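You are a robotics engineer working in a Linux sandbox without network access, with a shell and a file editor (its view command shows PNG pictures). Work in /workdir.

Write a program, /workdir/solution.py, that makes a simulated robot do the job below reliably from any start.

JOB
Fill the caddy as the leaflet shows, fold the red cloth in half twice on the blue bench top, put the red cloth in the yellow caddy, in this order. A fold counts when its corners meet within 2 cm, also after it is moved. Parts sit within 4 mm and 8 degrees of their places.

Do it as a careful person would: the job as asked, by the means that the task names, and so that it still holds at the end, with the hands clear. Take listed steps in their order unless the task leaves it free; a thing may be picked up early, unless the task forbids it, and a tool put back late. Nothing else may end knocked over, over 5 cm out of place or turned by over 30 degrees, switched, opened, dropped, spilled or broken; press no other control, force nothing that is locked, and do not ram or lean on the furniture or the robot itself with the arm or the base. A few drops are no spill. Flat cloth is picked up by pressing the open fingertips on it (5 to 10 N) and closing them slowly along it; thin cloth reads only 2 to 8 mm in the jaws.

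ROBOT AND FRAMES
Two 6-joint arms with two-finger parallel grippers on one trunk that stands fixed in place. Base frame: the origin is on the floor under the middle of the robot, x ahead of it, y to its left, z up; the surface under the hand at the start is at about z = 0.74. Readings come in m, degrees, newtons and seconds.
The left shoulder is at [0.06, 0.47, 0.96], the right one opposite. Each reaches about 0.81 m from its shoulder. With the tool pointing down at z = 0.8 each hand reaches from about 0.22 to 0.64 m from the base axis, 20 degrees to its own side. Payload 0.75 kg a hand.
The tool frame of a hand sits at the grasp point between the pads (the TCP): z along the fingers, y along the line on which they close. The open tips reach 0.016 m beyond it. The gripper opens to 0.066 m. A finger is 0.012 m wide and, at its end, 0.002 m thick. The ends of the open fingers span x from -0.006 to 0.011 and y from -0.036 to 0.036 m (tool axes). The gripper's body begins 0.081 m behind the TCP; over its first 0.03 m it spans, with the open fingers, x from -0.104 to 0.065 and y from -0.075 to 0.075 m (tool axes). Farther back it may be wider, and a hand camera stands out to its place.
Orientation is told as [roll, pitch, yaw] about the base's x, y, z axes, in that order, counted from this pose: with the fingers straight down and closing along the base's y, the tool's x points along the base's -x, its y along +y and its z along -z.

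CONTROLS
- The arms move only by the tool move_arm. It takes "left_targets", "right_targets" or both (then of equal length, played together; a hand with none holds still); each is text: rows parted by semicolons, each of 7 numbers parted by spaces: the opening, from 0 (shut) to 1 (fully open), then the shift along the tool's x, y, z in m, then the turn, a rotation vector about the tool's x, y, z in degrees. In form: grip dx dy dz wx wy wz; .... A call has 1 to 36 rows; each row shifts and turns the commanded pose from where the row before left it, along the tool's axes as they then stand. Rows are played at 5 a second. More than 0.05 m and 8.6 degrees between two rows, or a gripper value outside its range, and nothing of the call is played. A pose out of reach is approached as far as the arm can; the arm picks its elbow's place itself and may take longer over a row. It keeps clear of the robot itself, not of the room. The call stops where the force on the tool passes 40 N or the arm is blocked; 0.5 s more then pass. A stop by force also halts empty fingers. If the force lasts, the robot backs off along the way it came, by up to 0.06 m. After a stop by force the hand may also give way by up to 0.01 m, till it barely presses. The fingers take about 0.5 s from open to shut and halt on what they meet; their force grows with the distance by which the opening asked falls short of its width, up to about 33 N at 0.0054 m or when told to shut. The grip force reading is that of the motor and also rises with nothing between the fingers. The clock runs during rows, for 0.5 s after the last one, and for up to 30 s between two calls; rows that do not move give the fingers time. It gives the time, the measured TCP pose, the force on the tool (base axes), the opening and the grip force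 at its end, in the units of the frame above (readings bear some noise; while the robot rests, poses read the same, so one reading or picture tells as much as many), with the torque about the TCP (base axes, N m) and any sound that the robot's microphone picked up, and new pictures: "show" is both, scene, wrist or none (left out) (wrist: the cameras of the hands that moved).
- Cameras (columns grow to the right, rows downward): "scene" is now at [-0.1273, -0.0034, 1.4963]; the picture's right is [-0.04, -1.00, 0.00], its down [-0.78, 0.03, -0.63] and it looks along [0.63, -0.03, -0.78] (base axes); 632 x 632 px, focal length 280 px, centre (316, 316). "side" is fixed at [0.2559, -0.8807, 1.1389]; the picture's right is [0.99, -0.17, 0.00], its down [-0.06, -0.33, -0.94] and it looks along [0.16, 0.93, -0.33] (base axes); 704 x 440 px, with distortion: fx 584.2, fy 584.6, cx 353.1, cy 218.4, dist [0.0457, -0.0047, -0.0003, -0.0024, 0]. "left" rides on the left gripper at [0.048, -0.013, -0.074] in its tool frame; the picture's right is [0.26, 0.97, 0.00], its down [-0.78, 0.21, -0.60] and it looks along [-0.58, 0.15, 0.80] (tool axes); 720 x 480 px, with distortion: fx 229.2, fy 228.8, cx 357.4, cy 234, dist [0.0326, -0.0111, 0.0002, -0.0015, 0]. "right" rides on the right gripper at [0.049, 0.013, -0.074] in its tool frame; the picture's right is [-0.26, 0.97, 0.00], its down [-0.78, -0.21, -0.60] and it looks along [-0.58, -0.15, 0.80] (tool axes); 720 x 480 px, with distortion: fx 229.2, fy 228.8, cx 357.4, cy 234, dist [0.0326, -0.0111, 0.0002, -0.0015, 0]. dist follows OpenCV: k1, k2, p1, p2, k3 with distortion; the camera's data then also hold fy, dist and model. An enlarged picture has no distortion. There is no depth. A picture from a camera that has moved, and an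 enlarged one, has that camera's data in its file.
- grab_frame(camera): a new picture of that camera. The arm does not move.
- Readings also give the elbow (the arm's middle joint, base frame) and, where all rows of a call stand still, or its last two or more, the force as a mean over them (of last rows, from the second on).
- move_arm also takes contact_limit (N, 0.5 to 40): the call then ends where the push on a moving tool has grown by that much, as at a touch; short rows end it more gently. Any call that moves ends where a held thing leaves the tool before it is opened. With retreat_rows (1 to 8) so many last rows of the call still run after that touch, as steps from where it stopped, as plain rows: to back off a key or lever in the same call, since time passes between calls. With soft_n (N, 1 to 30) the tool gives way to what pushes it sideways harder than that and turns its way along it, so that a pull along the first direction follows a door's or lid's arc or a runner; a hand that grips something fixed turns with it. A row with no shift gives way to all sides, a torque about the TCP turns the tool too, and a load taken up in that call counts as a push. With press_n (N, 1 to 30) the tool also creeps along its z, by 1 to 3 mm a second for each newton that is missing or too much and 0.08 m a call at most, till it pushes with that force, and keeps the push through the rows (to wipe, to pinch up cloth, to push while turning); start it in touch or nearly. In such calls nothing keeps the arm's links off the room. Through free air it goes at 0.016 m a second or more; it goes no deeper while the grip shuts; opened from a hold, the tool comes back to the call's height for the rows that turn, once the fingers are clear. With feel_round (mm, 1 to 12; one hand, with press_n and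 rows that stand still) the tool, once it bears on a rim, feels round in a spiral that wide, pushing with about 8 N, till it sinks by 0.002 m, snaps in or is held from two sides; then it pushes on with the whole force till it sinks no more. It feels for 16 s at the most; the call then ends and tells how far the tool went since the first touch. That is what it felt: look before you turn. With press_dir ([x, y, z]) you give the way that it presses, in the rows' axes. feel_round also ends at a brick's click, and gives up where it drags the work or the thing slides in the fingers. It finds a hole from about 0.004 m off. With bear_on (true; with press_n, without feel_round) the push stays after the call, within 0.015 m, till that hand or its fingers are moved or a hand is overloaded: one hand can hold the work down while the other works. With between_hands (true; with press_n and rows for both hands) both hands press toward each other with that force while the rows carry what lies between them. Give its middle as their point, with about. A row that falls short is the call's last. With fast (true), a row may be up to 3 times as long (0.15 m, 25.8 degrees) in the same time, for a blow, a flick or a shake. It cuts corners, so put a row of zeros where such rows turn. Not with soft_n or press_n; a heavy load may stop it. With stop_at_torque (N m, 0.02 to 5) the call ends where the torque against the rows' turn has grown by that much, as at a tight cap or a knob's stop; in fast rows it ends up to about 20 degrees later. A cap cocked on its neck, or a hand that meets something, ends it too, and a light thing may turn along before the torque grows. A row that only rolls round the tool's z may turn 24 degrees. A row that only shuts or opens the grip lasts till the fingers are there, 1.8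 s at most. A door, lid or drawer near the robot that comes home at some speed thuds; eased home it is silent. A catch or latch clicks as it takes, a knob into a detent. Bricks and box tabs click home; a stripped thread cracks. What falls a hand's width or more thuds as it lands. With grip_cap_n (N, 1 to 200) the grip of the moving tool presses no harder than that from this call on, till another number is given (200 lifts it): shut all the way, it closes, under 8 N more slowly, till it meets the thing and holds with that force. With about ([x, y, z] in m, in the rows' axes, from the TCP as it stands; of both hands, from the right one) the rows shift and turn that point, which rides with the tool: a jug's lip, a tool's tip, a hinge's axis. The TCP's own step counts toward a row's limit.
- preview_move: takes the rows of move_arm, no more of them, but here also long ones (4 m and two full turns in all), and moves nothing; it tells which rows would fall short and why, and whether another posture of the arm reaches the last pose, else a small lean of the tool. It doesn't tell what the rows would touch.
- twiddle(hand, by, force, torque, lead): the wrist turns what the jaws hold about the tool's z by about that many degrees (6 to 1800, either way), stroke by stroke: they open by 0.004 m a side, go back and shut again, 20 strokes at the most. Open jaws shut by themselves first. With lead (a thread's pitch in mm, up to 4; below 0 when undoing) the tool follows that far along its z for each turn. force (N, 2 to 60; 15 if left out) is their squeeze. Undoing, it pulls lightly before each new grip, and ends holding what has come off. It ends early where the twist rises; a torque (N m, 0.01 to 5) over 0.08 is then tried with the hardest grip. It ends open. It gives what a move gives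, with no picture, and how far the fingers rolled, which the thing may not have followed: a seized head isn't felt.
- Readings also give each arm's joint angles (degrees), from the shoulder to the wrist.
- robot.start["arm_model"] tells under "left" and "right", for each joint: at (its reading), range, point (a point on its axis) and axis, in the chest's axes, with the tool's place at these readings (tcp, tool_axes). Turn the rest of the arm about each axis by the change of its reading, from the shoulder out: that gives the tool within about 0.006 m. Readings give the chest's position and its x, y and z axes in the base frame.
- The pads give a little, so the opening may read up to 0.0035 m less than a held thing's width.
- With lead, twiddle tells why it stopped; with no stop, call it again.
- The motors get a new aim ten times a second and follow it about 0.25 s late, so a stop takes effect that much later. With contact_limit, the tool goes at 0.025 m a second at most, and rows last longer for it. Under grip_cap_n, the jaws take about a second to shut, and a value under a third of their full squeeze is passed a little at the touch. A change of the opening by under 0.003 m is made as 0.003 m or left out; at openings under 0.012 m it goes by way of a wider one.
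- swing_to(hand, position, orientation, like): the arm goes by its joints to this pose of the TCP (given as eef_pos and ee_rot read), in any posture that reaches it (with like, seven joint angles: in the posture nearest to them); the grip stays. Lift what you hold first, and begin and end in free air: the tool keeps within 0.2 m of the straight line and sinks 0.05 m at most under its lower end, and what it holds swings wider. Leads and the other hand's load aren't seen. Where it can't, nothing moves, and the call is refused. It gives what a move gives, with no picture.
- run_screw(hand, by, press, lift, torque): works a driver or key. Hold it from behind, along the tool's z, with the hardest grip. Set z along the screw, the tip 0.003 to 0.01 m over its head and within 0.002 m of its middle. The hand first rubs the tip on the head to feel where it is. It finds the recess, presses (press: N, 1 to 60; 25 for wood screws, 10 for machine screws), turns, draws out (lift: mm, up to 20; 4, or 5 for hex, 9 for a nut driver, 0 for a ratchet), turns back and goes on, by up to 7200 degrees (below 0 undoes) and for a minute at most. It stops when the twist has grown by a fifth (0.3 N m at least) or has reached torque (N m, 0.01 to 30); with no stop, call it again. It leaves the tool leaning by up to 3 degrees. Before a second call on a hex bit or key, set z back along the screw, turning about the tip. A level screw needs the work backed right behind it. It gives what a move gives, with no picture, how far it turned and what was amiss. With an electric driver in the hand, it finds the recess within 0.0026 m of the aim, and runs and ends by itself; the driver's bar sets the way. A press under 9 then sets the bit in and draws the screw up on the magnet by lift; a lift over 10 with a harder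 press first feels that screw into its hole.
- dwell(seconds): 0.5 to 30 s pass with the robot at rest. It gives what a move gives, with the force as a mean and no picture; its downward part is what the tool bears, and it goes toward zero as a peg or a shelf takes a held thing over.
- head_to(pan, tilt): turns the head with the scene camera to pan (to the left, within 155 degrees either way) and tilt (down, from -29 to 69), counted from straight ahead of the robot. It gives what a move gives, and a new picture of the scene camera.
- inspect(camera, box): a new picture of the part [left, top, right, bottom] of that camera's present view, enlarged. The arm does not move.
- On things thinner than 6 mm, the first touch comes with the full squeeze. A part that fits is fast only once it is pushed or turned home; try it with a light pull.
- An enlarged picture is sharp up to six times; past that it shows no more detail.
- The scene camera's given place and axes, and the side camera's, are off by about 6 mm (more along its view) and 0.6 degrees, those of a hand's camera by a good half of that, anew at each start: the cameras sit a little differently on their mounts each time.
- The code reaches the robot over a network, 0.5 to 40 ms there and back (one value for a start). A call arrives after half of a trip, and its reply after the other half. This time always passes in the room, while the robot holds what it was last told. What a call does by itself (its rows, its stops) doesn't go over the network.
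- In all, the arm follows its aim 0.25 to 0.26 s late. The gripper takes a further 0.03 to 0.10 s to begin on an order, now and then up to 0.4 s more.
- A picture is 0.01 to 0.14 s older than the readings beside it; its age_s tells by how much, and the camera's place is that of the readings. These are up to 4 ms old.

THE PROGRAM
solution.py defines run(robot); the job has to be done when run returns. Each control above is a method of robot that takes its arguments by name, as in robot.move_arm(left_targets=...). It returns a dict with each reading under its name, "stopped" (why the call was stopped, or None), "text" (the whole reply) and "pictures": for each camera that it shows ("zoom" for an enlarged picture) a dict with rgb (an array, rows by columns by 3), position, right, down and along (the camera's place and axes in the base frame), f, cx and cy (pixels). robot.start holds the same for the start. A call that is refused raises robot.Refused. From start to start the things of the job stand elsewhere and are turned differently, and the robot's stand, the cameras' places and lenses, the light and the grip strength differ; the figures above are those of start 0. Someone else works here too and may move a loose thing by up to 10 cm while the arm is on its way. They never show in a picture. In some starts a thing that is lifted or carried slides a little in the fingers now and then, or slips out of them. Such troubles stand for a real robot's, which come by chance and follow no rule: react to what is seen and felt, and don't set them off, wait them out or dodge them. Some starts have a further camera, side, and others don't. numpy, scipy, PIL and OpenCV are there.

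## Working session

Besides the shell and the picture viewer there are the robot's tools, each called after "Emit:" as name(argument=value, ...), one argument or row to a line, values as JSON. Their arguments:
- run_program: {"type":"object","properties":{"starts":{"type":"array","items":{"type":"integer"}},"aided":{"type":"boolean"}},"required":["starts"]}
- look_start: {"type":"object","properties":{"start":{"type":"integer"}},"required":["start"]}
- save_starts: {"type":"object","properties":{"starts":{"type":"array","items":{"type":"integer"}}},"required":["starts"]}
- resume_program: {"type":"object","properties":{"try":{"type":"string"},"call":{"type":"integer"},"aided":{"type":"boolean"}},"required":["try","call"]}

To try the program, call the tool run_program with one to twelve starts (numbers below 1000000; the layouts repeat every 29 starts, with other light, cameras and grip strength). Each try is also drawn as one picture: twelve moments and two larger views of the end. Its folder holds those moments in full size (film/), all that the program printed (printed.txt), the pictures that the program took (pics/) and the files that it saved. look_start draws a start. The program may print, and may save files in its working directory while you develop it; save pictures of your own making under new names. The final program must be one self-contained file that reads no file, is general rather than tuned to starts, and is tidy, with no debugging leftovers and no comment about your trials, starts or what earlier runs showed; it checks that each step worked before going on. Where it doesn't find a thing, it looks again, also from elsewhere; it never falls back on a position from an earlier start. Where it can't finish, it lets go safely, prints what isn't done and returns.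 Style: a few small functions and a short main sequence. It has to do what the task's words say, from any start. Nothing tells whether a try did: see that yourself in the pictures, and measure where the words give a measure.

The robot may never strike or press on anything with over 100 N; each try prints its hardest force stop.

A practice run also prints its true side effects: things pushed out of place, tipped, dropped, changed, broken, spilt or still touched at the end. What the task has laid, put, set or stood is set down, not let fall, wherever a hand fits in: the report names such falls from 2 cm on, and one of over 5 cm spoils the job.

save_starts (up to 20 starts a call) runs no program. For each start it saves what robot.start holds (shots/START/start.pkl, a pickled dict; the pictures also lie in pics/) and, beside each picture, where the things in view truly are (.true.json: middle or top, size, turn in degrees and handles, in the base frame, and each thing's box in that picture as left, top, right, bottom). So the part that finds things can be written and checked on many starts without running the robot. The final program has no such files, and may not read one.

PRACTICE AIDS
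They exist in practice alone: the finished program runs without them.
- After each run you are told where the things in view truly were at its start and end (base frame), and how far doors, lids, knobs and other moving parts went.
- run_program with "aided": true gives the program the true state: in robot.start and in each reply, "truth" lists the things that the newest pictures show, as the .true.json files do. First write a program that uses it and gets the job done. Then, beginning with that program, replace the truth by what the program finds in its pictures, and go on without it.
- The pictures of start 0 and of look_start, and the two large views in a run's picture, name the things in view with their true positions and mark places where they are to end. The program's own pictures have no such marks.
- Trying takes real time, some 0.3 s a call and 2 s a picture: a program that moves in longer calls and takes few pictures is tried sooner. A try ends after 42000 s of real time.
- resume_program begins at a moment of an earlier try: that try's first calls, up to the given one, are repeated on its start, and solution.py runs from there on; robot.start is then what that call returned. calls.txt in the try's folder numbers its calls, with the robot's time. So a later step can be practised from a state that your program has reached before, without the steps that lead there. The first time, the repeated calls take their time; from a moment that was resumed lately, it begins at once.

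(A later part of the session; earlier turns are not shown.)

```bash
cd /workdir && cat src/c_arm.py
```

```text
# ---------------------------------------------------------------- the arms

JOINTS = [0, 1, 3, 4, 5, 6]
STRETCH = 0.588                     # the wrist's greatest working distance from the shoulder
STIFFNESS = np.array([43, 150, 130, 10, 37, 10])   # of the joints, N m per radian
WRIST = 0.2                         # from the wrist to the TCP


class Arm:
    """One arm. It learns how the true hand differs from the readings and makes up for friction."""

    def __init__(self, cell, side):
        self.cell, self.side = cell, side
        model, chest = cell.reply["arm_model"][side], np.array(cell.reply["chest position"])
        self.pivots = np.array(model["point"])[JOINTS] + chest
        self.axes = unit(np.array(model["axis"])[JOINTS])
        self.zero = rad(model["at"])[JOINTS]
        self.limits = rad(model["range"])[JOINTS]
        self.rest = frame(Rotation.from_matrix(np.transpose(model["tool_axes"])).as_matrix(), model["tcp"] + chest)
        self.shoulder = self.pivots[1]
        self.aim = self.read()
        self.mount = inv(self.aim) @ View(cell.reply["pictures"][side]).told
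        # Errors: six joint offsets, the camera's mount, and the arm's place in the scene camera's frame.
        self.errors = np.zeros(16)
        self.doubt = np.diag(np.square([0.01, 0.012, 0.02, 0.04, 0.03, 0.04, 0.003, 0.003, 0.004,
                                        0.006, 0.006, 0.006, 0.008, 0.008, 0.002, 0.01]))
        self.leaning = np.zeros(6)  # the way each joint moved last
        self.stopped = False
        self.grip = 1.0
        self.held = None            # the pose of a held part in the tool's frame

    def reading(self, name):
        return self.cell.reply[f"{self.side}_{name}"]

    def read(self):
        axes = Rotation.from_euler("xyz", self.reading("ee_rot"), degrees=True).as_matrix()
        return frame(axes @ DOWN, self.reading("eef_pos"))

    def chain(self, angles):
        """The tool's pose at these joint angles, and its Jacobian."""
        pose, pivots, axes = np.eye(4), [], []
        for pivot, axis, spin in zip(self.pivots, self.axes, turn(self.axes * (angles - self.zero)[:, None])):
            pivots.append(apply(pose, pivot))
            axes.append(pose[:3, :3] @ axis)
            pose = pose @ frame(spin, pivot - spin @ pivot)
        pose = pose @ self.rest
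        return pose, np.c_[np.cross(axes, pose[:3, 3] - pivots), axes].T

    def solve(self, goal, angles):
        """Joint angles near the given ones that reach the goal, or come within a centimetre of it."""
        for damping in np.repeat([1e-6, 1e-3], 30):
            pose, jacobian = self.chain(angles)
            miss = gap(pose, goal)
            if norm(miss) < 2e-5:
                return angles
            step = np.linalg.solve(jacobian.T @ jacobian + damping * np.eye(6), jacobian.T @ miss)
            angles = angles + step * min(1, 0.3 / norm(step))
        if norm(miss) > 0.01:
            raise Trouble(f"the {self.side} hand can't reach {goal[:3, 3].round(2)}")
        return angles

    def angles(self):
        return self.solve(self.read(), rad(self.reading("joint angles"))[JOINTS])

    def stand(self, errors):
        return frame(turn(UP * errors[15]), errors[12:15] + self.shoulder) @ frame(origin=-self.shoulder)

    def hand(self, angles=None, errors=None):
        """The true pose of the tool."""
        errors = self.errors if errors is None else errors
        return self.stand(errors) @ self.chain((self.angles() if angles is None else angles) + errors[:6])[0]

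    def tip(self):
        return (self.hand() @ TIP)[:3, 3]

    def eye(self, angles=None, errors=None):
        """The true pose of the hand's camera."""
        return self.hand(angles, errors) @ self.mount @ nudge((self.errors if errors is None else errors)[6:12])

    def motors(self, goal, near):
        """The joint readings at which the tool truly is at the goal."""
        return self.solve(inv(self.stand(self.errors)) @ goal, near + self.errors[:6]) - self.errors[:6]

    def learn(self, mismatch, noise):
        """Update the errors so that a measurement's mismatch shrinks (a Kalman step)."""
        miss, slope = slopes(mismatch, self.errors)
        gain = self.doubt @ slope.T @ inv(slope @ self.doubt @ slope.T + noise)
        self.errors = self.errors - gain @ miss
        self.doubt = self.doubt - gain @ slope @ self.doubt + np.diag([1e-6] * 6 + [0] * 10)

    def learn_eye(self, eye, information):
        angles = self.angles()
        self.learn(lambda errors: twist(inv(eye) @ self.eye(angles, errors)),
                   inv(information + np.eye(6)) + np.diag(np.repeat([0.0008, 0.0025], 3) ** 2))

    def lag(self, angles, leaning):
        """How far the joints rest from their aims, by weight and by friction."""
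        lever = norm(self.chain(angles)[0][:2, 3] - self.shoulder[:2]) - 0.05 * abs(np.sin(angles[[1, 2, 4]].sum()))
        sag = np.array([0, 2.8 * lever, 0.35, 0, 0, 0])
        return rad(sag - leaning * np.array([0.13, 0.15 + 1.8 * lever, 0.55, 0.2, 0.3, 0.25]))

    def bearing(self, point):
        return heading(point - self.shoulder)

    def stretch(self, pose):
        return norm(pose[:3, 3] - WRIST * pose[:3, 2] - self.shoulder)

    def reaches(self, pose):
        return self.stretch(pose) <= STRETCH

    def least_tilt(self, point):
        """The least lean from straight down with which the tool reaches a point (inf: it can't)."""
        return next((tilt for tilt in rad(np.arange(0, 71, 2))
                     if self.reaches(tool_pose(point, self.bearing(point), tilt))), np.inf)

    def raised(self, pose, height):
        """A pose lifted by some height, and drawn toward the shoulder as far as the arm needs."""
        pose = shifted(pose, UP * height)
        while not self.reaches(pose):
            pose = shifted(pose, -0.005 * along(self.bearing(pose[:3, 3])))
        return pose

    def eased(self, pose):
        """A pose leaned about its fingertips as far as the arm needs to reach it."""
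        axis = unit(np.cross(pose[:3, 2], pose[:3, 3] - self.shoulder))
        for angle in rad(np.arange(70)):
            if self.reaches(leaned(pose, axis * angle)):
                return leaned(pose, axis * angle)
        raise Trouble(f"the {self.side} hand can't reach {pose[:3, 3].round(2)}")

    def aims(self, path):
        """The poses to command so that the tool truly follows a path."""
        angles = self.angles()
        bias = 0 if self.stopped else angles - self.solve(self.aim, angles) - self.lag(angles, self.leaning)
        aims = []
        for pose in path:
            ahead = self.motors(pose, angles)
            self.leaning = np.where(np.abs(ahead - angles) > rad(0.04), np.sign(ahead - angles), self.leaning)
            angles = ahead
            aims.append(self.chain(angles - self.lag(angles, self.leaning) - bias)[0])
        return aims

    def move(self, *goals, **options):
        return self.cell.move({self: goals}, **options)

    def settle(self, goal, within=0.002, tries=4):
        for _ in range(tries):
            if norm(gap(self.hand(), goal) * np.repeat([1, 0.1], 3)) < within:
                break
            self.move(goal)

    def jaws(self, *openings, **options):
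        """Work the fingers, one row for each opening, while the tool stays."""
        return self.cell.play({self: [(self.aim, opening) for opening in openings]}, **options)

    def loaded(self, aim, force):
        """The aim with which the soft joints push by a further force."""
        angles = self.solve(aim, self.angles())
        return self.chain(angles + force @ self.chain(angles)[1][:3] / STIFFNESS)[0]

    def press(self, pose, newtons, way=-UP):
        """Bear on the bench with the fingertips of a pose, learning where it is. Gives the aim without the push."""
        for _ in range(5):
            self.settle(shifted(pose, -way * 0.012), 0.003)
            self.move(pose, step=0.004)
            light = self.aim
            self.touched=self.hand() #DEV
            self.cell.play({self: [(self.loaded(light, way * newtons * share), self.grip) for share in (0.4, 0.7, 1, 1)]})
            angles, miss = self.angles(), (self.hand() - pose) @ TIP
            print('felt',way[1:],mm(miss[:3,3]),self.reading('force')) #DEV
            self.learn(lambda errors: way @ ((self.hand(angles, errors) - pose) @ TIP)[:3, 3:], [[0.001 ** 2]])
            if abs(way @ miss[:3, 3]) < 0.0025:
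                return light
            self.cell.play({self: [(light, self.grip)]})
        raise Trouble(f"the {self.side} hand doesn't find the bench")

    def creep(self, point, shift):
        """Shift a point of the tool by a few millimetres, without reversing the shoulder or elbow.
        Gives the shift that is due."""
        angles = self.angles()
        pose, jacobian = self.chain(angles + self.errors[:6])
        lever = jacobian[:3] + np.cross(jacobian[3:].T, pose[:3, :3] @ point).T
        step = np.linalg.solve(jacobian, [0, 0, shift[2], 0, 0, 0])
        onward = np.where(np.isin(range(6), (1, 2)) & (step * self.leaning < 0), 0, step)
        if abs(lever[2] @ onward) > 0.4 * abs(shift[2]):
            step = onward
        step[[0, 4]] += np.linalg.solve(lever[:2, [0, 4]], (shift - lever @ step)[:2])
        before, self.leaning = self.leaning, np.where(np.abs(step) > rad(0.03), np.sign(step), self.leaning)
        slack = 0.8 * (self.lag(angles, before) - self.lag(angles, self.leaning))
        self.cell.play({self: [(self.chain(self.solve(self.aim, angles) + step + slack)[0], self.grip)]})
        return lever @ step

    def posture(self, goal):
        """The joint readings for a pose, with the elbow up and all joints within their ranges."""
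        side = 1 if self.side == "left" else -1
        bearing = self.bearing(goal[:3, 3])
        spin = (bearing - heading(goal[:3, 1]) + 1.5 * np.pi) % (2 * np.pi) - np.pi
        angles = self.motors(goal, np.array([-side * bearing, 0.4, 1.3, 0, 1.2, -side * spin]))
        if np.any(np.abs(angles - self.limits.mean(1)) > np.diff(self.limits)[:, 0] / 2 - rad(4)):
            raise Trouble(f"the {self.side} arm has no posture for {goal[:3, 3].round(2)}")
        return angles

    def swing(self, goal):
        """Go through free air to a pose, by the joints; this also tells the arm's aim anew."""
        angles = self.posture(goal)
        self.leaning = np.sign(angles - self.angles())
        aim = self.chain(angles - self.lag(angles, self.leaning))[0]
        euler = Rotation.from_matrix(aim[:3, :3] @ DOWN).as_euler("xyz", degrees=True)
        try:
            self.cell.call("swing_to", hand=self.side, position=aim[:3, 3].tolist(), orientation=euler.tolist(),
                           like=np.insert(np.degrees(angles), 2, 0).tolist())
            self.aim, self.stopped = aim, False
        except self.cell.robot.Refused:
            self.carry(goal)

    def carry(self, goal):
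        """Go gently to a pose by the joints, never below the lower end."""
        start, end = self.angles(), self.posture(goal)
        count = int(np.abs(end - start).max() / rad(5)) + 2
        path = [self.hand(angles) for angles in np.linspace(start, end, count)]
        low = min(path[0][2, 3], goal[2, 3])
        self.move(*(shifted(pose, UP * max(0, low - pose[2, 3])) for pose in path[1:]))

    def park(self):
        side = 1 if self.side == "left" else -1
        aside = tool_pose((0.27, 0.62 * side, 1.08), rad(35 * side))
        if norm(gap(self.hand(), aside)[:3]) > 0.05:
            self.swing(aside)

    def look(self, points=None):
        """A picture of the hand's camera, enlarged on the points if any are given."""
        view = self.cell.picture(self.side, self.eye(), points)
        view.pose = self.eye()
        return view

    def sight(self, points=None):
        """Measure the camera's pose on the caddy and learn from it."""
        view, caddy = self.look(points), self.cell.caddy
        if self.doubt[3:6, 3:6].trace() > 1e-3:
            spins = turn(rad(list(itertools.product(range(-8, 9), range(-8, 9), range(-6, 7, 2)))))
            seen = best_overlap(view, np.array([view.pose @ frame(s) @ inv(view.pose) @ caddy for s in spins]))
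            view.pose = caddy @ inv(seen) @ view.pose
        view.pose, information, met = fit_caddy(view, caddy)
        print('calib',self.side,met.sum()) #DEV
        if met.sum() < 80:
            return None
        self.learn_eye(view.pose, information)
        return view


def short_rows(rows):
    """Each arm's list of (pose, opening), with long steps cut into those that a call allows."""
    short, aims = {arm: [] for arm in rows}, [arm.aim for arm in rows]
    for row in zip(*rows.values()):
        steps = [gap(aim, pose) for aim, (pose, _) in zip(aims, row)]
        parts = 1 + int(max(max(norm(step[:3]) / 0.049, norm(step[3:]) / rad(8.4)) for step in steps))
        for arm, aim, (pose, opening) in zip(rows, aims, row):
            short[arm] += [(blend(aim, pose, (i + 1) / parts), opening) for i in range(parts)]
        aims = [pose for pose, _ in row]
    return short


def row_text(aim, rows):
    steps = [twist(inv(a) @ b) * np.repeat([1, 180 / np.pi], 3) for a, b in itertools.pairwise([aim, *(pose for pose, _ in rows)])]
    return ";".join(" ".join(f"{value:.5f}" for value in [opening, *step]) for step, (_, opening) in zip(steps, rows))


class Cell:
    """The robot and what it knows of the bench."""

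    def __init__(self, robot):
        self.robot, self.reply = robot, robot.start
        self.lenses = {name: View(picture) for name, picture in robot.start["pictures"].items()}
        self.left, self.right = self.arms = [Arm(self, side) for side in ("left", "right")]
        self.scene_error = np.eye(4)
        self.caddy = None           # its pose

    def call(self, control, **arguments):
        reply = getattr(self.robot, control)(**arguments)
        if "left_eef_pos" in reply:
            self.reply = reply
        return reply

    def picture(self, camera, pose, points):
        if points is None:
            return View(self.call("grab_frame", camera=camera)["pictures"][camera])
        self.lenses[camera].pose = pose
        return View(self.call("inspect", camera=camera, box=self.lenses[camera].box(points))["pictures"]["zoom"])

    def scene(self, points=None):
        """A picture of the scene camera, enlarged on the points if any are given."""
        view = self.picture("scene", self.scene_error @ self.lenses["scene"].told, points)
        view.pose = self.scene_error @ view.told
        return view

    def clear(self):
        """Take the empty hands out of the scene camera's view."""
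        for arm in self.arms:
            if arm.grip > 0:
                arm.park()

    def turn_head(self, pan):
        """Turn the scene camera, which keeps the error of its mount. Gives its picture."""
        before, view = self.lenses["scene"].told, View(self.call("head_to", pan=pan, tilt=50)["pictures"]["scene"])
        self.scene_error = view.told @ inv(before) @ self.scene_error @ before @ inv(view.told)
        self.lenses["scene"], view.pose = view, self.scene_error @ view.told
        return view

    def play(self, rows, **options):
        """Command each arm's list of (pose, opening). Cloth that gathers in the fingers can end a call
        as if it had left them; then the rest is played anew."""
        for _ in range(20):
            rows = short_rows(rows)
            count = min(36, *map(len, rows.values()))
            reply = self.call("move_arm", **options,
                              **{f"{arm.side}_targets": row_text(arm.aim, rows[arm][:count]) for arm in rows})
            stop = reply["stopped"]
            for arm in rows:
                aim, arm.grip = rows[arm][count - 1]
                arm.aim, arm.stopped = arm.read() if stop else aim, bool(stop)
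            if stop and ("left the tool" not in stop or any(arm.held is not None for arm in rows)):
                raise Trouble(stop)
            done = min(int(re.search(r"\d+", stop)[0]), count) - 1 if stop else count
            rows = {arm: todo[done:] for arm, todo in rows.items()}
            if not all(rows.values()):
                return
        raise Trouble("the cloth keeps slipping")

    def move(self, goals, step=0.035, **options):
        """Take arms together along straight lines through their lists of true poses."""
        paths, starts = {arm: [] for arm in goals}, [arm.hand() for arm in goals]
        for ends in zip(*goals.values()):
            steps = [gap(a, b) for a, b in zip(starts, ends)]
            parts = 1 + int(max(max(norm(s[:3]) / step, norm(s[3:]) / rad(7)) for s in steps))
            for arm, a, b in zip(goals, starts, ends):
                paths[arm] += [blend(a, b, (i + 1) / parts) for i in range(parts)]
            starts = ends
        return self.play({arm: [(aim, arm.grip) for aim in arm.aims(path)] for arm, path in paths.items()}, **options)


def caddy_corners(caddy, margin=0.0):
    return apply(caddy, list(itertools.product((-0.13 - margin, 0.13 + margin), (-0.124 - margin, 0.124 + margin), (0, RIM))))


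def survey(cell):
    """Find the caddy, and level the scene camera on it."""
    cell.clear()
    seen, met = find_caddy(cell.scene(caddy_corners(find_caddy(cell.turn_head(0))[0], 0.04)))
    cell.caddy = on_bench(seen[:3, 3], heading(seen[:, 0]))
    cell.scene_error = cell.caddy @ inv(seen) @ cell.scene_error


def calibrate(arm):
    """Look at the caddy from several postures to learn the arm's errors."""
    middle = arm.cell.caddy[:3, 3]
    bearing = arm.bearing(middle)
    distance = norm((middle - arm.shoulder)[:2])
    for height, back, swerve, spin in ((0.28, 0.1, 0, 0), (0.2, 0.06, 0.12, -50), (0.2, 0.06, -0.12, 50), (0.24, 0.2, 0, 0)):
        point = arm.shoulder + along(bearing + swerve) * min(distance - back, 0.6 - back)
        point[2] = BENCH + height
        tilt = np.clip(np.arctan2(norm((middle - point)[:2]), height) - rad(30), 0, rad(30))
        pose = tool_pose(point, heading(middle - point), tilt) @ frame(turn(UP * rad(spin)))
        arm.swing(pose)
        arm.sight(caddy_corners(arm.cell.caddy, 0.04) if arm.doubt[3:6, 3:6].trace() < 1e-3 else None)
```

```bash
cd /workdir && cat src/d_fill.py
```

```text
# ---------------------------------------------------------------- filling the caddy

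CARRY = 0.135                       # how far a part is lifted to pass over the others


def corners_round(part, pose, margin):
    reach = part.radius + margin
    return apply(pose, list(itertools.product((-reach, reach), (-reach, reach), (-0.01, part.height + 0.005))))


def seat(caddy, part):
    """A part's pose in its hole; its x is the way that the label faces."""
    return caddy @ frame(turn(UP * -np.pi / 2), (*HOLES[part.name][:2], FLOOR))


def grasp(part, foot, yaw, tilt):
    return tool_pose(foot + UP * part.grip, yaw, tilt)


def work_area(cell):
    y = cell.caddy[1, 3]
    return np.array(list(itertools.product((0.2, 0.7), (y - 0.36, y + 0.5), (BENCH, BENCH + 0.12))))


def overview(cell):
    """A scene picture of the work area; if the caddy has been moved, it is found anew."""
    cell.clear()
    view, corners = cell.scene(work_area(cell)), caddy_corners(cell.caddy)
    eye, _, met = fit_caddy(view, cell.caddy, (0.003, 0.005))
    keep('over',view,cell.right,PARTS[0],T=dict(TRUTH),G=getattr(cell,'G',None)) #DEV
    print('over',met.sum(),np.abs(view.pixel(corners, eye) - view.pixel(corners)).max().round(1)) #DEV
    if met.sum() < 80 or np.abs(view.pixel(corners, eye) - view.pixel(corners)).max() > 3:
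        survey(cell)
        view = cell.scene(work_area(cell))
    return view


def seated(cell, part):
    """Whether a part's cap shows where it belongs."""
    goal = seat(cell.caddy, part)
    view = cell.scene(corners_round(part, goal, 0.03))
    cover = coverage(view, colours(view) == part.cap, goal[None],
                     np.linspace(part.cap_foot + 0.003, part.height, 5), np.linspace(-0.6, 0.6, 5) * part.cap_radius)
    print('seated',part.name,cover,err(cell,part,goal)) #DEV
    return cover[0] > 0.3


def lookouts(cell, view):
    """Pictures to search in, each with its camera: the scene's, then the hands' from above."""
    yield view, cell.scene
    for arm, y in ((cell.right, cell.caddy[1, 3]), (cell.left, cell.caddy[1, 3] + 0.35)):
        point = np.array([0.3, np.clip(y, arm.shoulder[1] - 0.4, arm.shoulder[1] + 0.4), 1.1])
        arm.swing(tool_pose(point, 0, rad(15)))
        yield arm.look(work_area(cell)), arm.look
        arm.park()


def locate(cell, view, part):
    """A part's pose, and whether the way that its label faces is known."""
    for view, camera in lookouts(cell, view):
        for score, pose in find_part(view, part):
            close = camera(corners_round(part, pose, 0.03))
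            standing = pose[2, 2] > 0.5
            pose, share = fit_part(close, part, pose, (0.012, 0.012, 0.003, 0.003, 0.003) if standing else
                                   (0.008, 0.008, 0.012, 0.1, 0.1))
            keep('cand',close,cell.right,part,fit=pose,G=getattr(cell,'G',None)) #DEV
            print('cand',part.name,round(score,2),round(share,2),standing,pose[:3,3]) #DEV
            if share > 0.47 and not standing:
                raise Trouble(f"the {part.name} is lying")
            if share > 0.47:
                way = label_heading(close, part, pose[:3, 3]) if part.label else 0
                hidden = heading(pose[:3, 3] - close.pose[:3, 3])
                return frame(turn(UP * (hidden if way is None else way)), pose[:3, 3]), way is not None
    raise Trouble(f"the {part.name} isn't in view")


def awkwardness(arm, part, foot, yaw, tilt):
    """How awkward it is to hold a standing part in this way; inf if the arm can't."""
    pose = grasp(part, foot, yaw, tilt)
    swerve, stretch = np.arccos(np.cos(yaw - arm.bearing(foot))), arm.stretch(shifted(pose, UP * 0.04))
    if swerve > rad(160) - 2 * tilt * (tilt > rad(20)) or stretch > STRETCH:
        return np.inf
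    to_eye = unit(((pose @ arm.mount)[:3, 3] - foot)[:2])
    ways = [(seat(arm.cell.caddy, other)[:3, 3] - foot)[:2] for other in PARTS[:PARTS.index(part)]]
    hidden = any(norm(way) < 0.055 and unit(way) @ to_eye > 0.7 for way in ways)
    return tilt + swerve * (0.05 + tilt) + 10 * max(0, stretch - 0.555) + hidden * (0.1 if part.label else 1)


def plan(arm, part, pose, goal, tilts, slack):
    """The least awkward way to take a part and set it down within `slack` of the goal's turn:
    (awkwardness, tilt, yaw to take, yaw to set down)."""
    yaws, spin = rad(np.arange(0, 360, 10)), heading(goal[:, 0]) - heading(pose[:, 0])
    amiss = np.where(np.cos(yaws[:, None] - yaws) < np.cos(slack) - 1e-6, np.inf, 0)
    ways = []
    for tilt in rad(tilts):
        taking, setting = (np.array([awkwardness(arm, part, at[:3, 3], yaw + more, tilt) for yaw in yaws])
                           for at, more in ((pose, 0), (goal, spin)))
        costs = taking[:, None] + setting + amiss
        i, j = np.unravel_index(costs.argmin(), costs.shape)
        ways.append((costs[i, j], tilt, yaws[i], yaws[j] + spin))
    return min(ways)


def free_spots(cell, view):
    """Points of the bench and of the caddy's bay with nothing near them."""
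    tones = colours(view)
    bench = np.array(list(itertools.product(np.arange(0.28, 0.56, 0.02), np.arange(-0.7, 0.3, 0.02), [BENCH])))
    bay = apply(cell.caddy, list(itertools.product((-0.09, -0.06, -0.03), (-0.08, -0.04, 0, 0.04, 0.08), [FLOOR])))
    round_them = [along(angle) * reach for angle in rad(np.arange(0, 360, 20)) for reach in (0.01, 0.022, 0.034)]
    return np.concatenate([spots[sample(np.float32(tones == colour), view.pixel(spots[:, None] + round_them)).min(1) > 0.5]
                           for spots, colour in ((bench, "bench"), (bay, "yellow"))])


def choose_move(cell, spots, part, pose, known):
    """Arm, goal and way: into the hole if that can be done, else to a better place on the bench."""
    goal, foot = seat(cell.caddy, part), pose[:3, 3]
    for arm in (cell.right, cell.left) * known:
        way = plan(arm, part, pose, goal, range(0, 31, 5), 0 if part.label else np.pi)
        if way[0] < np.inf and (arm is cell.right or arm.stretch(grasp(part, goal[:3, 3], way[3], way[1])) < 0.56):
            return arm, goal, way
    top = UP * (part.grip + 0.04)
    arm = min(cell.arms, key=lambda arm: arm.least_tilt(foot + top) + (arm is cell.left) * 0.1)
    leans = np.array([(max(arm.least_tilt(at + top) for at in (foot, spot)), cell.right.least_tilt(spot + top)) for spot in spots])
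    costs = leans.sum(1) + np.abs(norm(spots - cell.right.shoulder, axis=1) - 0.47) + 0.2 * norm(spots - foot, axis=1)
    for i in np.argsort(costs)[:np.isfinite(costs).sum()]:
        goal = frame(turn(UP * heading(cell.lenses["scene"].told[:3, 3] - spots[i])), spots[i])
        way = plan(arm, part, pose, goal, np.degrees(leans[i, 0]) + np.arange(0, 7, 2), np.pi if known else 1)
        if way[0] < np.inf:
            return arm, goal, way
    raise Trouble(f"no arm can move the {part.name}")


def take(arm, part, pose, yaw, tilt):
    """Grip a standing part by its cap and lift it."""
    hover = grasp(part, pose[:3, 3], yaw, tilt) @ frame(origin=(0, 0, -0.055))
    arm.swing(arm.raised(hover, 0.06))
    arm.grip = 2 * part.cap_radius / 0.066 + 0.33
    arm.move(hover)
    view = arm.look(corners_round(part, pose, 0.025))
    seen, share = fit_part(view, part, pose, (0.015, 0.015, 0.009, 0.02, 0.02))
    keep('take',view,arm,part,fit=seen,guess=pose) #DEV
    print('take',part.name,arm.side,round(share,2),(gap(pose,seen)*U).round(1)) #DEV
    if share < 0.45:
        raise Trouble(f"the {part.name} is no longer there")
    goal = grasp(part, seen[:3, 3] + (seen[:3, 2] - UP) * part.grip, yaw, tilt)
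    arm.move(goal @ frame(origin=(0, 0, -0.012)), step=0.02)
    arm.settle(goal, 0.0025, 3)
    arm.jaws(0, 0, grip_cap_n=25)
    say(arm,'shut',goal) #DEV
    if not 2 * part.cap_radius - 0.005 < arm.reading("finger_gap") < 2 * part.radius + 0.004:
        raise Trouble(f"the fingers missed the {part.name}")
    hand = arm.hand()
    arm.held = inv(hand) @ frame(pose[:3, :3], seen[:3, 3])
    arm.move(shifted(hand, UP * 0.034), arm.raised(hand, CARRY), step=0.015)


def sight_held(arm, part, sightings, points=()):
    """Measure how the part lies in the fingers, in a picture that also holds the points.
    Reflections and edges behind it can mislead, so the sighting nearest to the others counts."""
    hand = arm.hand()
    view = arm.look([*corners_round(part, hand @ arm.held, 0.02), *points])
    pose, share = fit_part(view, part, hand @ arm.held, (0.004, 0.004, 0.004, 0.03, 0.03))
    slid, more = fit_part(view, part, hand @ arm.held, (0.008, 0.008, 0.015, 0.25, 0.25))
    print('held',round(share,2),round(more,2),(twist(inv(hand@arm.held)@pose)*U).round(1),(twist(inv(hand@arm.held)@slid)*U).round(1),'foot',(apply(inv(hand),pose[:3,3])*1e3).round(1)) #DEV
    keep('held',view,arm,part,fit=pose,guess=hand@arm.held) #DEV
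    if max(share, more) < 0.45:
        raise Trouble(f"the {part.name} isn't seen in the fingers")
    if more > share + 0.12:
        sightings.clear()
        pose = slid
    sightings.insert(0, inv(hand) @ pose)
    arm.held = min(sightings, key=lambda held: sum(norm((held - other)[:3, 3]) for other in sightings))
    return view


def sight_hole(arm, part, sightings):
    """Look at the held part over the caddy. Gives its seat, as the arm would go to it."""
    caddy = arm.cell.caddy
    view = sight_held(arm, part, sightings, corners_round(part, seat(caddy, part), 0.04)[::2] + UP * RIM)
    eye, _, met = fit_caddy(view, caddy)
    print('hole',met.sum(),(gap(view.pose,eye)*U).round(1)) #DEV
    if met.sum() < 40:
        raise Trouble(f"the hole for the {part.name} isn't in sight")
    return seat(view.pose @ inv(eye) @ caddy, part)


def upright(arm, goal, yaw):
    """The tool's pose, at about that yaw, that stands the held part on the goal."""
    pose = goal @ inv(arm.held)
    return goal @ frame(turn(UP * (yaw + np.pi / 2 - heading(pose[:, 1])))) @ inv(arm.held)


def lower(arm, goal, mouth):
    """Lower the held part's foot to the goal, or till it meets something; it is brought dead on line
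    at the height of the hole's mouth. Gives the height that is left."""
    lagging, foot = 0, (arm.hand() @ arm.held)[:3, 3]
    for _ in range(40):
        miss, height = goal[:3, 3] - foot, foot[2] - goal[2, 3]
        if height < 0.001 or lagging > 0.0045:
            break
        inside = height < mouth - 0.005
        off_line = 0 < height - mouth < 0.005 and norm(miss[:2]) > 0.0006 and lagging < 0.002
        drop = min(height, 0.005) if inside else 0 if off_line else 0.002
        due = foot + arm.creep(arm.held[:3, 3], np.r_[miss[:2] * (0 if inside else 0.8), -drop])
        foot = (arm.hand() @ arm.held)[:3, 3]
        lagging = max(0, 0.9 * lagging + foot[2] - due[2])
        print('  low',((foot-goal[:3,3])*1e3).round(1),drop,round(lagging*1e3,1),arm.reading('force')) #DEV
    return foot[2] - goal[2, 3]


def let_go(arm):
    """Open a little and withdraw."""
    arm.jaws(*(np.linspace(0.003, 0.011, 3) + min(arm.reading("finger_gap"), 0.055)) / 0.066)
    arm.held, hand = None, arm.hand()
    arm.move(arm.raised(hand, 0.035), arm.raised(hand, 0.09), step=0.015)


def insert(arm, part, yaw):
    """Put the held part into its hole."""
    goal, mouth = seat(arm.cell.caddy, part), RIM - FLOOR
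    arm.carry(arm.raised(upright(arm, goal, yaw), CARRY))
    for attempt in range(4):
        sightings = [arm.held]
        for height in (0.055, 0.035 - 0.004 * attempt, 0.012):
            arm.move(arm.raised(upright(arm, goal, yaw), mouth + height), step=0.015)
            goal = sight_hole(arm, part, sightings)
        left = lower(arm, goal, mouth)
        print('left',part.name,round(left*1e3,1)) #DEV
        if left < 0.012:
            return let_go(arm)
        arm.move(arm.raised(arm.hand(), 0.03), step=0.01)
    raise Trouble(f"the {part.name} doesn't go into its hole")


def stand(arm, part, goal, yaw):
    """Stand the held part on the bench."""
    arm.carry(arm.raised(upright(arm, goal, yaw), CARRY))
    sightings = [arm.held]
    for height in (0.05, 0.025):
        arm.move(arm.raised(upright(arm, goal, yaw), height), step=0.015)
        with contextlib.suppress(Trouble):
            sight_held(arm, part, sightings)
    arm.move(shifted(upright(arm, goal, yaw), UP * 0.014), step=0.015)
    lower(arm, shifted(goal, UP * -0.02), -1)
    let_go(arm)


def recover(arm, part, spots):
    """After a mishap: stand what the hand still holds on a free spot, and withdraw."""
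    hand = arm.hand()
    if arm.held is None or arm.reading("finger_gap") < 0.008:
        return let_go(arm)
    arm.move(arm.raised(hand, 0.034), arm.raised(hand, 0.08), step=0.015)
    for spot in sorted(spots, key=lambda spot: norm(spot - hand[:3, 3])):
        if arm.reaches(shifted(upright(arm, frame(origin=spot), arm.bearing(spot)), UP * 0.04)):
            return stand(arm, part, frame(origin=spot), arm.bearing(spot))
    raise Trouble(f"there is no place to put the {part.name} down")


def stow(cell, part):
    """Bring a part into its hole, by way of the bench where it has to be turned or handed over."""
    view = overview(cell)
    for _ in range(7):
        spots, (pose, known) = free_spots(cell, view), locate(cell, view, part)
        print('loc',part.name,pose[:3,3],known,err(cell,part,pose)) #DEV
        arm, goal, (_, tilt, yaw, end_yaw) = choose_move(cell, spots, part, pose, known)
        print('plan',arm.side,goal[:3,3],np.degrees([tilt,yaw,end_yaw]).round()) #DEV
        direct = np.allclose(goal, seat(cell.caddy, part))
        try:
            take(arm, part, pose, yaw, tilt)
            insert(arm, part, end_yaw) if direct else stand(arm, part, goal, end_yaw)
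        except Trouble as trouble:
            print(f"{trouble}; trying again")
            recover(arm, part, spots)
        view = overview(cell)
        if direct and seated(cell, part):
            return
    raise Trouble(f"the {part.name} isn't in its hole")


def fill(cell):
    for part in PARTS:
        stow(cell, part)
```

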